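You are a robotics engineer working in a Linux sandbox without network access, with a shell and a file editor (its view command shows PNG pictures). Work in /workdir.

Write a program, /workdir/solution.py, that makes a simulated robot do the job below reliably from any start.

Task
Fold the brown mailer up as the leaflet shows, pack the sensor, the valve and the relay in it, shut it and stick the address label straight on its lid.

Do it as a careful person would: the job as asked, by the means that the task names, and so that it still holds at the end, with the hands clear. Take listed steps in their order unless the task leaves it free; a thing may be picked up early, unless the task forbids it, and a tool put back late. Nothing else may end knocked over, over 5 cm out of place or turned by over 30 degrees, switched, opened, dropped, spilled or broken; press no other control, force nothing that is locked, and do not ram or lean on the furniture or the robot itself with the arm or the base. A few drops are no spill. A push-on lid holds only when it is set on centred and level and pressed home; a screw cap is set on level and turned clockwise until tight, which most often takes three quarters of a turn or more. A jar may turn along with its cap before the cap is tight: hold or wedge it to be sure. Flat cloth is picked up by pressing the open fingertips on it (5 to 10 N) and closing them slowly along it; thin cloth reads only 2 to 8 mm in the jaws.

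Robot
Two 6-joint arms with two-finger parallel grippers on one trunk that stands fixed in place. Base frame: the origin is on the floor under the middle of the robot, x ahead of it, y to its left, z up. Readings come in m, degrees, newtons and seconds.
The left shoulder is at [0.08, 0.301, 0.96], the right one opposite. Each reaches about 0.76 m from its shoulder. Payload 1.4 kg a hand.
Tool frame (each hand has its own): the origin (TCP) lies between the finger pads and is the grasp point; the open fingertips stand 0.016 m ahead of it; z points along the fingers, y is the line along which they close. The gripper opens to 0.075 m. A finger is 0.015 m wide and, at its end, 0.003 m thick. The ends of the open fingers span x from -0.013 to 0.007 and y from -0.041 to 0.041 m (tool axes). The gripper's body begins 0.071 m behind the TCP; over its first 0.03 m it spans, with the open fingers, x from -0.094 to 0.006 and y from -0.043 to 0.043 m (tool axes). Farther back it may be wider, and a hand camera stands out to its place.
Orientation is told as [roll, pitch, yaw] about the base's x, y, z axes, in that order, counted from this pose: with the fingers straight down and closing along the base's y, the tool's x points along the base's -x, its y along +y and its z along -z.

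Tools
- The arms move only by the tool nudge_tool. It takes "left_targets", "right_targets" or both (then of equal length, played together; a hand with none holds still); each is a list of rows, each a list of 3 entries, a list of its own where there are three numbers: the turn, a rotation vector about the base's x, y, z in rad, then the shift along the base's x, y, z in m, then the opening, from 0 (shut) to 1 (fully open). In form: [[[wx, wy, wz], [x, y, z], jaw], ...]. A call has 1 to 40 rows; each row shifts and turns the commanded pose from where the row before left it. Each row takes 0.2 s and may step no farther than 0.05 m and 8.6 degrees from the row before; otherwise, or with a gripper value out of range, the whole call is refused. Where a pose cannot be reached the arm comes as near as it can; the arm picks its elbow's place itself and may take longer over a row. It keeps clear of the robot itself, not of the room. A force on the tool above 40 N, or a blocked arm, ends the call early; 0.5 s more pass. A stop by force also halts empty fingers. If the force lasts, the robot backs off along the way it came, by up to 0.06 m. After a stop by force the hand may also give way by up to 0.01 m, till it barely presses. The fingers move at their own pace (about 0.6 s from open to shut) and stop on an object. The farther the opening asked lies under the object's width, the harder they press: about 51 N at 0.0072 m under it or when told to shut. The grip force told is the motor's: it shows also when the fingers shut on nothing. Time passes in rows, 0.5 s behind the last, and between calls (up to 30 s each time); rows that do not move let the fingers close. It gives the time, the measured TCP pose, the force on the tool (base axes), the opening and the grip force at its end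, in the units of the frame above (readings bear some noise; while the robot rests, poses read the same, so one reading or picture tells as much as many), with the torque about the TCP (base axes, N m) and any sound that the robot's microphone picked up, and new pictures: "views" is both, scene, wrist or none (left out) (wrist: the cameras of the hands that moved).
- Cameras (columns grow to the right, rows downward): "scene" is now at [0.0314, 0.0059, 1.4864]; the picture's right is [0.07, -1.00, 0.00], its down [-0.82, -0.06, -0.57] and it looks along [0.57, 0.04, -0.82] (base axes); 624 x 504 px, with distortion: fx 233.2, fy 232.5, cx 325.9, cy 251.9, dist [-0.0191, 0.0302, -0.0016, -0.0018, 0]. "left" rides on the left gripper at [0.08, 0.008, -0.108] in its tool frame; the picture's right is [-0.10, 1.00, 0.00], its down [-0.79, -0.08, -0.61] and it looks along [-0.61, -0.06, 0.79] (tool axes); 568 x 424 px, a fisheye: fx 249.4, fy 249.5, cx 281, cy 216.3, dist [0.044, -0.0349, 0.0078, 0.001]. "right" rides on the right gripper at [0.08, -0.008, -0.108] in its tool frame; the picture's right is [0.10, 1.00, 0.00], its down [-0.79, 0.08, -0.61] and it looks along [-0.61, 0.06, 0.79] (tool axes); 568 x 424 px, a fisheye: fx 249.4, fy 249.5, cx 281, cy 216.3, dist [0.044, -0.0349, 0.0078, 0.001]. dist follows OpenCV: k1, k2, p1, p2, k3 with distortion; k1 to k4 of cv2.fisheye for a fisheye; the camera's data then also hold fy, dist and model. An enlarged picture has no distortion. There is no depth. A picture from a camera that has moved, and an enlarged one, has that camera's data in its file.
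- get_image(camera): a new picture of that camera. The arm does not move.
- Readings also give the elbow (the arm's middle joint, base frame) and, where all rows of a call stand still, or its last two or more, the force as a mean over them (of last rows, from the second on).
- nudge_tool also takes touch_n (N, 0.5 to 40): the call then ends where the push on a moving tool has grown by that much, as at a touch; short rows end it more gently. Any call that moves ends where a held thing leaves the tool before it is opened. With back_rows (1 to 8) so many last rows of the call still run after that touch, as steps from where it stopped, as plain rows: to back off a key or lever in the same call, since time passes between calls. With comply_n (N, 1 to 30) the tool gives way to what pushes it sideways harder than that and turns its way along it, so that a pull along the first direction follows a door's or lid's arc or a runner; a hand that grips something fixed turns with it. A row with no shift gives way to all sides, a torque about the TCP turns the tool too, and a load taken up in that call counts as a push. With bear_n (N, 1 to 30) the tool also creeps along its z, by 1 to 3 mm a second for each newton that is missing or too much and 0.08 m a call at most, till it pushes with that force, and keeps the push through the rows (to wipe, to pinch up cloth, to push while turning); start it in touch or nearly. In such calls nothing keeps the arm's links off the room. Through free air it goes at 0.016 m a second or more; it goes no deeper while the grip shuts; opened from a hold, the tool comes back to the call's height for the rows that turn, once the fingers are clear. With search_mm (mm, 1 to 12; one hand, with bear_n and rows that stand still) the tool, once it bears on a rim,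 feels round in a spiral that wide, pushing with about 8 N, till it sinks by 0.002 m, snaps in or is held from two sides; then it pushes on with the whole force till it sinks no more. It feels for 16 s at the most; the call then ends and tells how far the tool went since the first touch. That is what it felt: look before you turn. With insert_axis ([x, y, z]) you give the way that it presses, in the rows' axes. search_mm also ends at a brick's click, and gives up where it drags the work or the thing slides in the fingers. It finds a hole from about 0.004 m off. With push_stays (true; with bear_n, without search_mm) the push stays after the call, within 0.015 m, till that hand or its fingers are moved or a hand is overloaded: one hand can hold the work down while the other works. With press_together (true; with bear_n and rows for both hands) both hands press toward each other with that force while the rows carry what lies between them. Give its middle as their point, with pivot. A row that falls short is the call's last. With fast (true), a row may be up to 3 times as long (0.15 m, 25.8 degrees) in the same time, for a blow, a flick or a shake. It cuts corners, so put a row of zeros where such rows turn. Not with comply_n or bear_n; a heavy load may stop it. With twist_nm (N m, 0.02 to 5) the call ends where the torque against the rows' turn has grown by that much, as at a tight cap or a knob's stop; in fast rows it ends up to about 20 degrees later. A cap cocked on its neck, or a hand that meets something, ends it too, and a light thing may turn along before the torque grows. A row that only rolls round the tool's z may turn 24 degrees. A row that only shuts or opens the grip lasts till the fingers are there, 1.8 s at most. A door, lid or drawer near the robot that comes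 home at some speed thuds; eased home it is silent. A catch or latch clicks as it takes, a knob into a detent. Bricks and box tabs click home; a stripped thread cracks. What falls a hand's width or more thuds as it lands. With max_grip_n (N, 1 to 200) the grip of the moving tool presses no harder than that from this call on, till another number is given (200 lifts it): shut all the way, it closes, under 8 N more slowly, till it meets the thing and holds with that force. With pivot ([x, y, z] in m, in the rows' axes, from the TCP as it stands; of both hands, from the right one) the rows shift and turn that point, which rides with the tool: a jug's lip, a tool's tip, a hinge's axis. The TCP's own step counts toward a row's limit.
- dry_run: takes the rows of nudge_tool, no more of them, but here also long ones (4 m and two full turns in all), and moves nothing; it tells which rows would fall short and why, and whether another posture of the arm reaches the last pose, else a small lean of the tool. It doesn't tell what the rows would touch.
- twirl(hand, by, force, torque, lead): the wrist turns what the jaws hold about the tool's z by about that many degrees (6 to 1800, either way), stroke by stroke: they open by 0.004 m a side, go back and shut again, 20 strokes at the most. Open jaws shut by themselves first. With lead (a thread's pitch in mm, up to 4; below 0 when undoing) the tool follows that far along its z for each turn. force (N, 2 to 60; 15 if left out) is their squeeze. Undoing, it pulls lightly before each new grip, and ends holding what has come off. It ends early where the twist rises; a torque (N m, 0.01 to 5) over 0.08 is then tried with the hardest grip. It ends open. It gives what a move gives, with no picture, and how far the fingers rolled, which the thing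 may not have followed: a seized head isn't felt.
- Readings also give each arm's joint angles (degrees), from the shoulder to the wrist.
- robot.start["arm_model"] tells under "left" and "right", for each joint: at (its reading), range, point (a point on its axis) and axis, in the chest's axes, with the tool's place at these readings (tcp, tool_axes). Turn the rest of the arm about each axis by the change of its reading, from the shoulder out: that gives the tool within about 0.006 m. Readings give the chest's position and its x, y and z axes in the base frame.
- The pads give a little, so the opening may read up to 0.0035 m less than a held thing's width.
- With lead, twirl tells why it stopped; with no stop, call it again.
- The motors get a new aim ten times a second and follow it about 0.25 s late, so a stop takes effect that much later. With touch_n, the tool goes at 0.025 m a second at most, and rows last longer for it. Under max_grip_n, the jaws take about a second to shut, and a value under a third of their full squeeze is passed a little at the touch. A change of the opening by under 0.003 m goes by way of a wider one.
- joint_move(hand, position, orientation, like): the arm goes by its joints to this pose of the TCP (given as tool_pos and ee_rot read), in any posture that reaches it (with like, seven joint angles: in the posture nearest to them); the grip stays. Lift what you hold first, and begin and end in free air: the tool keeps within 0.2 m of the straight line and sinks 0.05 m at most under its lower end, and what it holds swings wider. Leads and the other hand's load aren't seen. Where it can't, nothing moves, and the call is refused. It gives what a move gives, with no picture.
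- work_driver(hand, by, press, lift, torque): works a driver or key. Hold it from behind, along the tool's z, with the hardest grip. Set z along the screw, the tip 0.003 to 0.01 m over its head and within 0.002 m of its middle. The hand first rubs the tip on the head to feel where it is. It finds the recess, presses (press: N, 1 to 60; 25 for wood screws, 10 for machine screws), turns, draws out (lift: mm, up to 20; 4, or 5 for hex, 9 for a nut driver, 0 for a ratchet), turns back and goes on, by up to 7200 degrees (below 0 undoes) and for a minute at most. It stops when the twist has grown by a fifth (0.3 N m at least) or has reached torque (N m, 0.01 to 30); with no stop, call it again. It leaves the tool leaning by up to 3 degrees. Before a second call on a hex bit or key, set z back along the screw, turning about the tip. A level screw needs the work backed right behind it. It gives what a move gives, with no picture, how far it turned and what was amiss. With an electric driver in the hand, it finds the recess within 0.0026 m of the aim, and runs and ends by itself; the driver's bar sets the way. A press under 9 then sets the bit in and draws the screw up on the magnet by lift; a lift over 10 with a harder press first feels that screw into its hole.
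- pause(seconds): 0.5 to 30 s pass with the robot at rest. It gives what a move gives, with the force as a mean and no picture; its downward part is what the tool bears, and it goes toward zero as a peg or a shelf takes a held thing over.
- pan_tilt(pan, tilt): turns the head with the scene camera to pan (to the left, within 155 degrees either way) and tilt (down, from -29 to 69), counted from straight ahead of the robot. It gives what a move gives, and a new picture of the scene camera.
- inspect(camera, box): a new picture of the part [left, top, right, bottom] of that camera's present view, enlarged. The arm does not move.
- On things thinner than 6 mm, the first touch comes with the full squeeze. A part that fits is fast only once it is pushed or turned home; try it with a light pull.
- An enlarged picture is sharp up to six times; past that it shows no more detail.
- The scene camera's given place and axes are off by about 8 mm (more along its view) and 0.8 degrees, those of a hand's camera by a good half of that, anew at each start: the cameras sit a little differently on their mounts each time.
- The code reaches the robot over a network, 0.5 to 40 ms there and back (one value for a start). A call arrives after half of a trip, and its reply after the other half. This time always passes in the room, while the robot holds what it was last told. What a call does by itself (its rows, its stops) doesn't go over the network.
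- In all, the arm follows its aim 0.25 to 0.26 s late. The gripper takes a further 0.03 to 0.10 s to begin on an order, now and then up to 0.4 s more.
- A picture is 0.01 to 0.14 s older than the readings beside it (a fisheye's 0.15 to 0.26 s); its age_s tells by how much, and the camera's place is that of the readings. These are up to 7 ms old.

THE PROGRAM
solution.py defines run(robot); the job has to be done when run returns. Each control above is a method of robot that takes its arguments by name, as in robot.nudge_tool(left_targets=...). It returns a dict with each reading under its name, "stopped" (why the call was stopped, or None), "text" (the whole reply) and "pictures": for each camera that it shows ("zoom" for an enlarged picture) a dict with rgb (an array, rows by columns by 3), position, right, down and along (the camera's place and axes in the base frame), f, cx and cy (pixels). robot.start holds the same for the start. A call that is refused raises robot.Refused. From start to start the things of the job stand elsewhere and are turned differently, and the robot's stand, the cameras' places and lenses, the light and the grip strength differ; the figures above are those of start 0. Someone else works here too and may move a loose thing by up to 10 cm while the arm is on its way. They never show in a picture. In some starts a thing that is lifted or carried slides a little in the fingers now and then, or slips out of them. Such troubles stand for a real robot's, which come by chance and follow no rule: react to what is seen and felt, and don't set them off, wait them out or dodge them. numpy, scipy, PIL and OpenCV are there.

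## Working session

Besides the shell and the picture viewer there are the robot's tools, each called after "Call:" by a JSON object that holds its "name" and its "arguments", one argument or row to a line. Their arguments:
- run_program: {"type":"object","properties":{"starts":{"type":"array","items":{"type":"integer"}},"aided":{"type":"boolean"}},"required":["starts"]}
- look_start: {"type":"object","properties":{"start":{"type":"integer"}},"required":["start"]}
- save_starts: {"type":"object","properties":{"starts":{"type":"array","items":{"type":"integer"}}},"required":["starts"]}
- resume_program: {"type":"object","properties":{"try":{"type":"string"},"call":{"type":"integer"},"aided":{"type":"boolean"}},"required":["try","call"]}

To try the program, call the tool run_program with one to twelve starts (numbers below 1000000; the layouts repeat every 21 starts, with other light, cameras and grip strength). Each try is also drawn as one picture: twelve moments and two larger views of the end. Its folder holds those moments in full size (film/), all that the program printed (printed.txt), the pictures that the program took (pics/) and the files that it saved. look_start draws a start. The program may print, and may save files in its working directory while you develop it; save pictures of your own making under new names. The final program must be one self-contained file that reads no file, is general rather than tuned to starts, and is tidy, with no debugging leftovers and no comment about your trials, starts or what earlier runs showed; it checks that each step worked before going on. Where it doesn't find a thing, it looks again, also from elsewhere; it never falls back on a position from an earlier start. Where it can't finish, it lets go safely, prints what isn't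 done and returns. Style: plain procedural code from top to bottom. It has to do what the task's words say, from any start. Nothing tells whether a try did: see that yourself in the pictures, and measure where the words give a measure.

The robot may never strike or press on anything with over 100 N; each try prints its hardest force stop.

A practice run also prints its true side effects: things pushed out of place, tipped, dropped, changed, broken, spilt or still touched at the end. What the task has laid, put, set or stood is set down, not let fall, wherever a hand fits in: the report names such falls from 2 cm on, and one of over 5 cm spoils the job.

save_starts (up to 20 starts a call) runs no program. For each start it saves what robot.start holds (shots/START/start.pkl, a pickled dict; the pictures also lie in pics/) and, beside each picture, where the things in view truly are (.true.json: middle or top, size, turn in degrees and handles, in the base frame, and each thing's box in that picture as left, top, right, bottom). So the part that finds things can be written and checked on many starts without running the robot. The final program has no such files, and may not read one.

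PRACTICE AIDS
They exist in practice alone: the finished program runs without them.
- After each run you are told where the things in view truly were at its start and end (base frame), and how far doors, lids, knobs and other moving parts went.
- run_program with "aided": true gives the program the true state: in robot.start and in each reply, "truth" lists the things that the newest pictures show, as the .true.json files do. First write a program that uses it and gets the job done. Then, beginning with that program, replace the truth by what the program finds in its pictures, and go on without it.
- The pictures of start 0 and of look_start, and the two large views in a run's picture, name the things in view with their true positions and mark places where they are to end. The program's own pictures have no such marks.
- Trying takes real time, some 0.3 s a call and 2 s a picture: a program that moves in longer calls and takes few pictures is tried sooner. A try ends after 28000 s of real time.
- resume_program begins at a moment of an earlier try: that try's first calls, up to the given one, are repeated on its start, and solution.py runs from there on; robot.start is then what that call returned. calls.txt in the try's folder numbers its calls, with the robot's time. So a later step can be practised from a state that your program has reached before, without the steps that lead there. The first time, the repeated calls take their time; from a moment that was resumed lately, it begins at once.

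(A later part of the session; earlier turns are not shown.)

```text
truly, at the start (base frame, m): brown mailer middle [0.443, 0.078, 0.741], turned -99.0 degrees; sensor middle [0.377, 0.333, 0.748], turned 36.0 degrees; brown mailer inside top [0.447, 0.077, 0.743], turned -99.0 degrees; valve middle [0.493, 0.398, 0.749], turned 166.0 degrees; relay middle [0.555, 0.332, 0.75], turned -152.0 degrees; address label middle [0.535, -0.276, 0.815], turned -124.0 degrees; brown mailer right front ear middle [0.335, -0.022, 0.741], turned to -0.0 degrees (shut 90.0, open 0.0); brown mailer front wall middle [0.353, 0.093, 0.741], turned to 0.0 degrees (shut 90.0, open 0.0); brown mailer right outer wall middle [0.422, -0.046, 0.741], turned to -0.0 degrees (shut 90.0, open 0.0); brown mailer right wall top middle [0.417, -0.082, 0.741], turned to 0.0 degrees (shut 90.0, open 0.0); brown mailer right inner wall middle [0.411, -0.116, 0.741], turned to 0.0 degrees (shut 90.0, open 0.0); brown mailer right back ear middle [0.513, -0.051, 0.741], turned to 0.0 degrees (shut 90.0, open 0.0); brown mailer left front ear middle [0.373, 0.208, 0.741], turned to -0.0 degrees (shut 90.0, open 0.0); brown mailer back wall middle [0.533, 0.063, 0.741], turned to -0.0 degrees (shut 90.0, open 0.0); brown mailer left outer wall middle [0.464, 0.202, 0.741], turned to -0.0 degrees (shut 90.0, open 0.0); brown mailer left wall top middle [0.469, 0.238, 0.741], turned to 0.0 degrees (shut 90.0, open 0.0)
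truly, at the end (base frame, m): brown mailer middle [0.4, -0.007, 0.741], turned -91.0 degrees; address label middle [0.401, -0.025, 0.806], turned -92.0 degrees; brown mailer right wall top middle [0.398, -0.097, 0.807], turned to 87.7 degrees (shut 90.0, open 0.0); label feeder middle [0.567, -0.297, 0.777], turned -124.0 degrees; brown mailer right outer wall middle [0.398, -0.1, 0.774], turned to 89.6 degrees (shut 90.0, open 0.0); brown mailer right inner wall middle [0.398, -0.093, 0.775], turned to 91.7 degrees (shut 90.0, open 0.0); brown mailer left wall top middle [0.402, 0.083, 0.807], turned to 87.0 degrees (shut 90.0, open 0.0); brown mailer right lid wing middle [0.404, -0.088, 0.78], turned to 91.2 degrees (shut 90.0, open 0.0); brown mailer right back ear middle [0.433, -0.098, 0.774], turned to 89.5 degrees (shut 90.0, open 0.0); brown mailer left outer wall middle [0.402, 0.087, 0.774], turned to 89.6 degrees (shut 90.0, open 0.0); brown mailer left inner wall middle [0.402, 0.08, 0.775], turned to 92.3 degrees (shut 90.0, open 0.0); brown mailer left lid wing middle [0.407, 0.075, 0.78], turned to 89.5 degrees (shut 90.0, open 0.0); brown mailer left back ear middle [0.436, 0.083, 0.774], turned to 89.5 degrees (shut 90.0, open 0.0); brown mailer front wall middle [0.342, -0.006, 0.774], turned to 91.1 degrees (shut 90.0, open 0.0); brown mailer tuck flap middle [0.346, -0.006, 0.773], turned to 84.1 degrees (shut 90.0, open 0.0); brown mailer lid middle [0.405, -0.007, 0.804], turned to 95.1 degrees (shut 90.0, open 0.0)
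truly, parts that move: brown mailer right front ear turns from 90 (shut) to 0 (open) degrees: -0 at the start, -77.7 to 172 on the way, 89.5 at the end; brown mailer front wall turns from 90 (shut) to 0 (open) degrees: 0 at the start, 0 to 161.4 on the way, 91.1 at the end; brown mailer right outer wall turns from 90 (shut) to 0 (open) degrees: -0 at the start, -0 to 90.4 on the way, 89.6 at the end; brown mailer right wall top turns from 90 (shut) to 0 (open) degrees: 0 at the start, 0 to 97.9 on the way, 87.7 at the end; brown mailer right inner wall turns from 90 (shut) to 0 (open) degrees: 0 at the start, 0 to 111.3 on the way, 91.7 at the end; brown mailer right back ear turns from 90 (shut) to 0 (open) degrees: 0 at the start, 0 to 172 on the way, 89.5 at the end; brown mailer left front ear turns from 90 (shut) to 0 (open) degrees: -0 at the start, -77.7 to 172 on the way, 89.5 at the end; brown mailer back wall turns from 90 (shut) to 0 (open) degrees: -0 at the start, -0.3 to 91.2 on the way, 87.1 at the end
The label lies 2 mm and 0.5 degrees off its place.
The mailer is folded, packed, shut and labelled.

start 210015: the program ran to its end; ended at 978 s after 508 calls; force stops 0; side effects: none; picture: runs/085_start210015/film.png
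truly, at the start (base frame, m): brown mailer middle [0.411, -0.156, 0.741], turned -68.0 degrees; sensor middle [0.393, 0.136, 0.748], turned 171.0 degrees; brown mailer inside top [0.414, -0.154, 0.743], turned -68.0 degrees; valve middle [0.575, 0.208, 0.749], turned 137.0 degrees; relay middle [0.764, 0.19, 0.75], turned 121.0 degrees; address label middle [0.589, -0.462, 0.815], turned -63.0 degrees; brown mailer front wall middle [0.326, -0.189, 0.741], turned to 0.0 degrees (shut 90.0, open 0.0); brown mailer right front ear middle [0.369, -0.297, 0.741], turned to -0.0 degrees (shut 90.0, open 0.0); brown mailer left front ear middle [0.284, -0.081, 0.741], turned to -0.0 degrees (shut 90.0, open 0.0); brown mailer right outer wall middle [0.457, -0.273, 0.741], turned to -0.0 degrees (shut 90.0, open 0.0); brown mailer right wall top middle [0.47, -0.306, 0.741], turned to 0.0 degrees (shut 90.0, open 0.0); brown mailer left outer wall middle [0.364, -0.038, 0.741], turned to -0.0 degrees (shut 90.0, open 0.0); brown mailer back wall middle [0.496, -0.122, 0.741], turned to -0.0 degrees (shut 90.0, open 0.0); brown mailer right inner wall middle [0.483, -0.339, 0.741], turned to 0.0 degrees (shut 90.0, open 0.0); brown mailer left wall top middle [0.351, -0.005, 0.741], turned to 0.0 degrees (shut 90.0, open 0.0); brown mailer right back ear middle [0.537, -0.231, 0.741], turned to 0.0 degrees (shut 90.0, open 0.0)
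truly, at the end (base frame, m): brown mailer middle [0.407, -0.022, 0.741], turned -88.0 degrees; address label middle [0.408, -0.046, 0.806], turned -87.0 degrees; brown mailer right wall top middle [0.41, -0.112, 0.807], turned to 87.9 degrees (shut 90.0, open 0.0); brown mailer right outer wall middle [0.41, -0.115, 0.774], turned to 89.6 degrees (shut 90.0, open 0.0); brown mailer right inner wall middle [0.41, -0.108, 0.775], turned to 91.4 degrees (shut 90.0, open 0.0); brown mailer right lid wing middle [0.414, -0.103, 0.78], turned to 91.7 degrees (shut 90.0, open 0.0); brown mailer right back ear middle [0.444, -0.11, 0.774], turned to 89.5 degrees (shut 90.0, open 0.0); brown mailer left wall top middle [0.403, 0.069, 0.807], turned to 87.6 degrees (shut 90.0, open 0.0); brown mailer left outer wall middle [0.403, 0.072, 0.774], turned to 89.6 degrees (shut 90.0, open 0.0); brown mailer left inner wall middle [0.403, 0.065, 0.775], turned to 91.8 degrees (shut 90.0, open 0.0); label feeder middle [0.623, -0.444, 0.777], turned -63.0 degrees; brown mailer left lid wing middle [0.408, 0.061, 0.78], turned to 89.2 degrees (shut 90.0, open 0.0); brown mailer front wall middle [0.348, -0.024, 0.774], turned to 91.1 degrees (shut 90.0, open 0.0); brown mailer tuck flap middle [0.352, -0.024, 0.773], turned to 84.9 degrees (shut 90.0, open 0.0); brown mailer lid middle [0.411, -0.021, 0.804], turned to 94.4 degrees (shut 90.0, open 0.0)
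truly, parts that move: brown mailer front wall turns from 90 (shut) to 0 (open) degrees: 0 at the start, 0 to 161.7 on the way, 91.1 at the end; brown mailer right front ear turns from 90 (shut) to 0 (open) degrees: -0 at the start, -78.8 to 172 on the way, 89.5 at the end; brown mailer left front ear turns from 90 (shut) to 0 (open) degrees: -0 at the start, -78.8 to 172 on the way, 89.5 at the end; brown mailer right outer wall turns from 90 (shut) to 0 (open) degrees: -0 at the start, -0 to 90.4 on the way, 89.6 at the end; brown mailer right wall top turns from 90 (shut) to 0 (open) degrees: 0 at the start, 0 to 90.6 on the way, 87.9 at the end; brown mailer left outer wall turns from 90 (shut) to 0 (open) degrees: -0 at the start, -0 to 90.4 on the way, 89.6 at the end; brown mailer back wall turns from 90 (shut) to 0 (open) degrees: -0 at the start, -0.2 to 91.2 on the way, 87.9 at the end; brown mailer right inner wall turns from 90 (shut) to 0 (open) degrees: 0 at the start, 0 to 108.1 on the way, 91.4 at the end
The label lies 7 mm and 0.4 degrees off its place.
The mailer is folded, packed, shut and labelled.

start 231004: the program ran to its end; ended at 1033 s after 559 calls; force stops 1, the hardest at 40 N; side effects: none; picture: runs/085_start231004/film.png
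truly, at the start (base frame, m): brown mailer middle [0.434, -0.101, 0.741], turned -83.0 degrees; sensor middle [0.366, 0.317, 0.748], turned -36.0 degrees; brown mailer inside top [0.437, -0.1, 0.743], turned -83.0 degrees; valve middle [0.311, 0.195, 0.749], turned -79.0 degrees; relay middle [0.608, 0.121, 0.75], turned 1.0 degrees; address label middle [0.576, -0.438, 0.815], turned -63.0 degrees; brown mailer right front ear middle [0.359, -0.227, 0.741], turned to -0.0 degrees (shut 90.0, open 0.0); brown mailer front wall middle [0.343, -0.112, 0.741], turned to 0.0 degrees (shut 90.0, open 0.0); brown mailer left inner wall middle [0.409, 0.095, 0.741], turned to 0.0 degrees (shut 90.0, open 0.0); brown mailer right outer wall middle [0.449, -0.226, 0.741], turned to -0.0 degrees (shut 90.0, open 0.0); brown mailer left wall top middle [0.413, 0.06, 0.741], turned to 0.0 degrees (shut 90.0, open 0.0); brown mailer left front ear middle [0.329, 0.003, 0.741], turned to -0.0 degrees (shut 90.0, open 0.0); brown mailer right wall top middle [0.454, -0.261, 0.741], turned to 0.0 degrees (shut 90.0, open 0.0); brown mailer left outer wall middle [0.418, 0.024, 0.741], turned to -0.0 degrees (shut 90.0, open 0.0); brown mailer right inner wall middle [0.458, -0.296, 0.741], turned to 0.0 degrees (shut 90.0, open 0.0); brown mailer right back ear middle [0.538, -0.205, 0.741], turned to 0.0 degrees (shut 90.0, open 0.0)
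truly, at the end (base frame, m): brown mailer middle [0.386, -0.029, 0.741], turned -85.0 degrees; address label middle [0.39, -0.049, 0.806], turned -84.0 degrees; brown mailer right wall top middle [0.395, -0.119, 0.806], turned to 92.7 degrees (shut 90.0, open 0.0); brown mailer right outer wall middle [0.395, -0.122, 0.774], turned to 89.6 degrees (shut 90.0, open 0.0); brown mailer left wall top middle [0.378, 0.061, 0.807], turned to 87.1 degrees (shut 90.0, open 0.0); brown mailer right inner wall middle [0.394, -0.115, 0.774], turned to 86.6 degrees (shut 90.0, open 0.0); brown mailer right lid wing middle [0.397, -0.11, 0.78], turned to 90.8 degrees (shut 90.0, open 0.0); brown mailer left outer wall middle [0.377, 0.064, 0.774], turned to 89.6 degrees (shut 90.0, open 0.0); brown mailer left inner wall middle [0.378, 0.057, 0.775], turned to 92.3 degrees (shut 90.0, open 0.0); brown mailer left lid wing middle [0.381, 0.054, 0.78], turned to 89.2 degrees (shut 90.0, open 0.0); label feeder middle [0.61, -0.42, 0.777], turned -63.0 degrees; brown mailer front wall middle [0.328, -0.034, 0.774], turned to 91.1 degrees (shut 90.0, open 0.0); brown mailer tuck flap middle [0.331, -0.034, 0.773], turned to 86.1 degrees (shut 90.0, open 0.0); brown mailer lid middle [0.389, -0.028, 0.804], turned to 93.3 degrees (shut 90.0, open 0.0)
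truly, parts that move: brown mailer right front ear turns from 90 (shut) to 0 (open) degrees: -0 at the start, -77.2 to 172 on the way, 89.5 at the end; brown mailer front wall turns from 90 (shut) to 0 (open) degrees: 0 at the start, 0 to 161.1 on the way, 91.1 at the end; brown mailer left inner wall turns from 90 (shut) to 0 (open) degrees: 0 at the start, 0 to 102.7 on the way, 92.3 at the end; brown mailer right outer wall turns from 90 (shut) to 0 (open) degrees: -0 at the start, -0 to 90.4 on the way, 89.6 at the end; brown mailer left wall top turns from 90 (shut) to 0 (open) degrees: 0 at the start, 0 to 99 on the way, 87.1 at the end; brown mailer left front ear turns from 90 (shut) to 0 (open) degrees: -0 at the start, -77.2 to 172 on the way, 89.5 at the end; brown mailer right wall top turns from 90 (shut) to 0 (open) degrees: 0 at the start, 0 to 94.1 on the way, 92.7 at the end; brown mailer left outer wall turns from 90 (shut) to 0 (open) degrees: -0 at the start, -0 to 90.4 on the way, 89.6 at the end
The label lies 3 mm and 0.6 degrees off its place.
The mailer is folded, packed, shut and labelled.

start 252014: the program ran to its end; ended at 824 s after 443 calls; force stops 1, the hardest at 40 N; side effects: none; picture: runs/085_start252014/film.png
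truly, at the start (base frame, m): brown mailer middle [0.447, -0.108, 0.741], turned 44.0 degrees; sensor middle [0.609, 0.274, 0.748], turned 51.0 degrees; brown mailer inside top [0.444, -0.105, 0.743], turned 44.0 degrees; valve middle [0.401, 0.317, 0.749], turned -56.0 degrees; relay middle [0.31, 0.216, 0.75], turned 101.0 degrees; address label middle [0.462, -0.415, 0.815], turned -70.0 degrees; brown mailer left back ear middle [0.3, -0.123, 0.741], turned to 0.0 degrees (shut 90.0, open 0.0); brown mailer left outer wall middle [0.356, -0.195, 0.741], turned to -0.0 degrees (shut 90.0, open 0.0); brown mailer left wall top middle [0.33, -0.22, 0.741], turned to 0.0 degrees (shut 90.0, open 0.0); brown mailer left inner wall middle [0.304, -0.244, 0.741], turned to 0.0 degrees (shut 90.0, open 0.0); brown mailer left lid wing middle [0.244, -0.05, 0.741], turned to 0.0 degrees (shut 90.0, open 0.0); brown mailer back wall middle [0.383, -0.042, 0.741], turned to -0.0 degrees (shut 90.0, open 0.0); brown mailer left front ear middle [0.425, -0.253, 0.741], turned to -0.0 degrees (shut 90.0, open 0.0); brown mailer lid middle [0.321, 0.023, 0.741], turned to -0.0 degrees (shut 90.0, open 0.0); brown mailer front wall middle [0.51, -0.174, 0.741], turned to 0.0 degrees (shut 90.0, open 0.0); brown mailer tuck flap middle [0.261, 0.085, 0.741], turned to -0.0 degrees (shut 90.0, open 0.0)
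truly, at the end (base frame, m): brown mailer middle [0.422, -0.026, 0.741], turned -97.0 degrees; sensor middle [0.438, 0.023, 0.751], turned -6.0 degrees; brown mailer inside top [0.426, -0.026, 0.743], turned -97.0 degrees; valve middle [0.423, -0.077, 0.752], turned -8.0 degrees; relay middle [0.424, -0.031, 0.753], turned 171.0 degrees; address label middle [0.462, -0.415, 0.815], turned -70.0 degrees; label feeder middle [0.497, -0.402, 0.777], turned -70.0 degrees; brown mailer right lid wing middle [0.478, -0.14, 0.864], turned to 0.9 degrees (shut 90.0, open 0.0); brown mailer right wall top middle [0.41, -0.115, 0.807], turned to 89.0 degrees (shut 90.0, open 0.0); brown mailer right outer wall middle [0.41, -0.119, 0.774], turned to 89.6 degrees (shut 90.0, open 0.0); brown mailer right inner wall middle [0.411, -0.112, 0.775], turned to 90.4 degrees (shut 90.0, open 0.0); brown mailer left wall top middle [0.434, 0.063, 0.807], turned to 87.1 degrees (shut 90.0, open 0.0); brown mailer left outer wall middle [0.434, 0.067, 0.774], turned to 89.6 degrees (shut 90.0, open 0.0); brown mailer left lid wing middle [0.506, 0.07, 0.864], turned to -1.4 degrees (shut 90.0, open 0.0); brown mailer left inner wall middle [0.433, 0.06, 0.775], turned to 92.2 degrees (shut 90.0, open 0.0); brown mailer tuck flap middle [0.499, -0.036, 0.949], turned to 0.6 degrees (shut 90.0, open 0.0)
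truly, parts that move: brown mailer left back ear turns from 90 (shut) to 0 (open) degrees: 0 at the start, -0.1 to 172 on the way, 89.7 at the end; brown mailer left outer wall turns from 90 (shut) to 0 (open) degrees: -0 at the start, -0 to 90.5 on the way, 89.6 at the end; brown mailer left wall top turns from 90 (shut) to 0 (open) degrees: 0 at the start, 0 to 98.4 on the way, 87.1 at the end; brown mailer left inner wall turns from 90 (shut) to 0 (open) degrees: 0 at the start, 0 to 111.3 on the way, 92.2 at the end; brown mailer left lid wing turns from 90 (shut) to 0 (open) degrees: 0 at the start, -2.8 to 0.6 on the way, -1.4 at the end; brown mailer back wall turns from 90 (shut) to 0 (open) degrees: -0 at the start, -0.2 to 87.8 on the way, 84.1 at the end; brown mailer left front ear turns from 90 (shut) to 0 (open) degrees: -0 at the start, -78.9 to 172 on the way, 89.5 at the end; brown mailer lid turns from 90 (shut) to 0 (open) degrees: -0 at the start, -1.9 to 4.1 on the way, 1.3 at the end
Trouble: the fingers have missed a wing
Trouble: the fingers have missed a wing
Trouble: the fingers have missed a wing
Trouble: the fingers have missed a wing
Not done: the wings, squaring the wings, the tuck flap, shutting the lid, squaring the box, sticking the label on, a straight label
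```

```bash
cd /workdir; ls runs | tail -20; cat runs/085_start21000/printed.txt; cat runs/085_start252014/printed.txt; cat dev/pp.py; wc -l src/*.py
```

```text
084_start322
084_start323
084_start326
084_start328
084_start329
084_start330
084_start332
084_start334
085_start105010
085_start126012
085_start147016
085_start168018
085_start189020
085_start21000
085_start210015
085_start231004
085_start252014
085_start42002
085_start63006
085_start84009
Trouble: the relay is not to be seen
Trouble: the relay is not to be seen
Trouble: the relay is not to be seen
Trouble: the relay is not to be seen
Not done: packing the relay, placing the packed box, the wings, squaring the wings, the tuck flap, shutting the lid, squaring the box, sticking the label on, a straight label
Trouble: the fingers have missed a wing
Trouble: the fingers have missed a wing
Trouble: the fingers have missed a wing
Trouble: the fingers have missed a wing
Not done: the wings, squaring the wings, the tuck flap, shutting the lid, squaring the box, sticking the label on, a straight label
"pp.py run cols width n n n : montage of a run's own pictures"
import cv2,numpy as np,glob,sys
run,cols,w=sys.argv[1],int(sys.argv[2]),int(sys.argv[3]); I=[]
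for n in sys.argv[4:]:
    f=glob.glob(f'/workdir/runs/{run}/pics/{int(n):03d}_*.png')[0]
    i=cv2.imread(f); i=np.clip(i*(225/np.percentile(i,90)),0,255).astype('u1'); i=cv2.resize(i,(w,int(w*.78)),interpolation=cv2.INTER_AREA); cv2.putText(i,n,(5,20),0,0.6,(0,0,255),2); I.append(i)
I+=[I[0]*0]*(-len(I)%cols); cv2.imwrite('/workdir/scratch/m.png',np.vstack([np.hstack(I[i:i+cols]) for i in range(0,len(I),cols)]))
   115 src/a_base.py
    97 src/b_model.py
   191 src/c_see.py
   228 src/d_move.py
   231 src/e_find.py
   365 src/f_fold.py
   512 src/g_parts.py
   260 src/h_lid.py
   220 src/i_label.py
   224 src/j_job.py
    11 src/z_run.py
  2454 total
```

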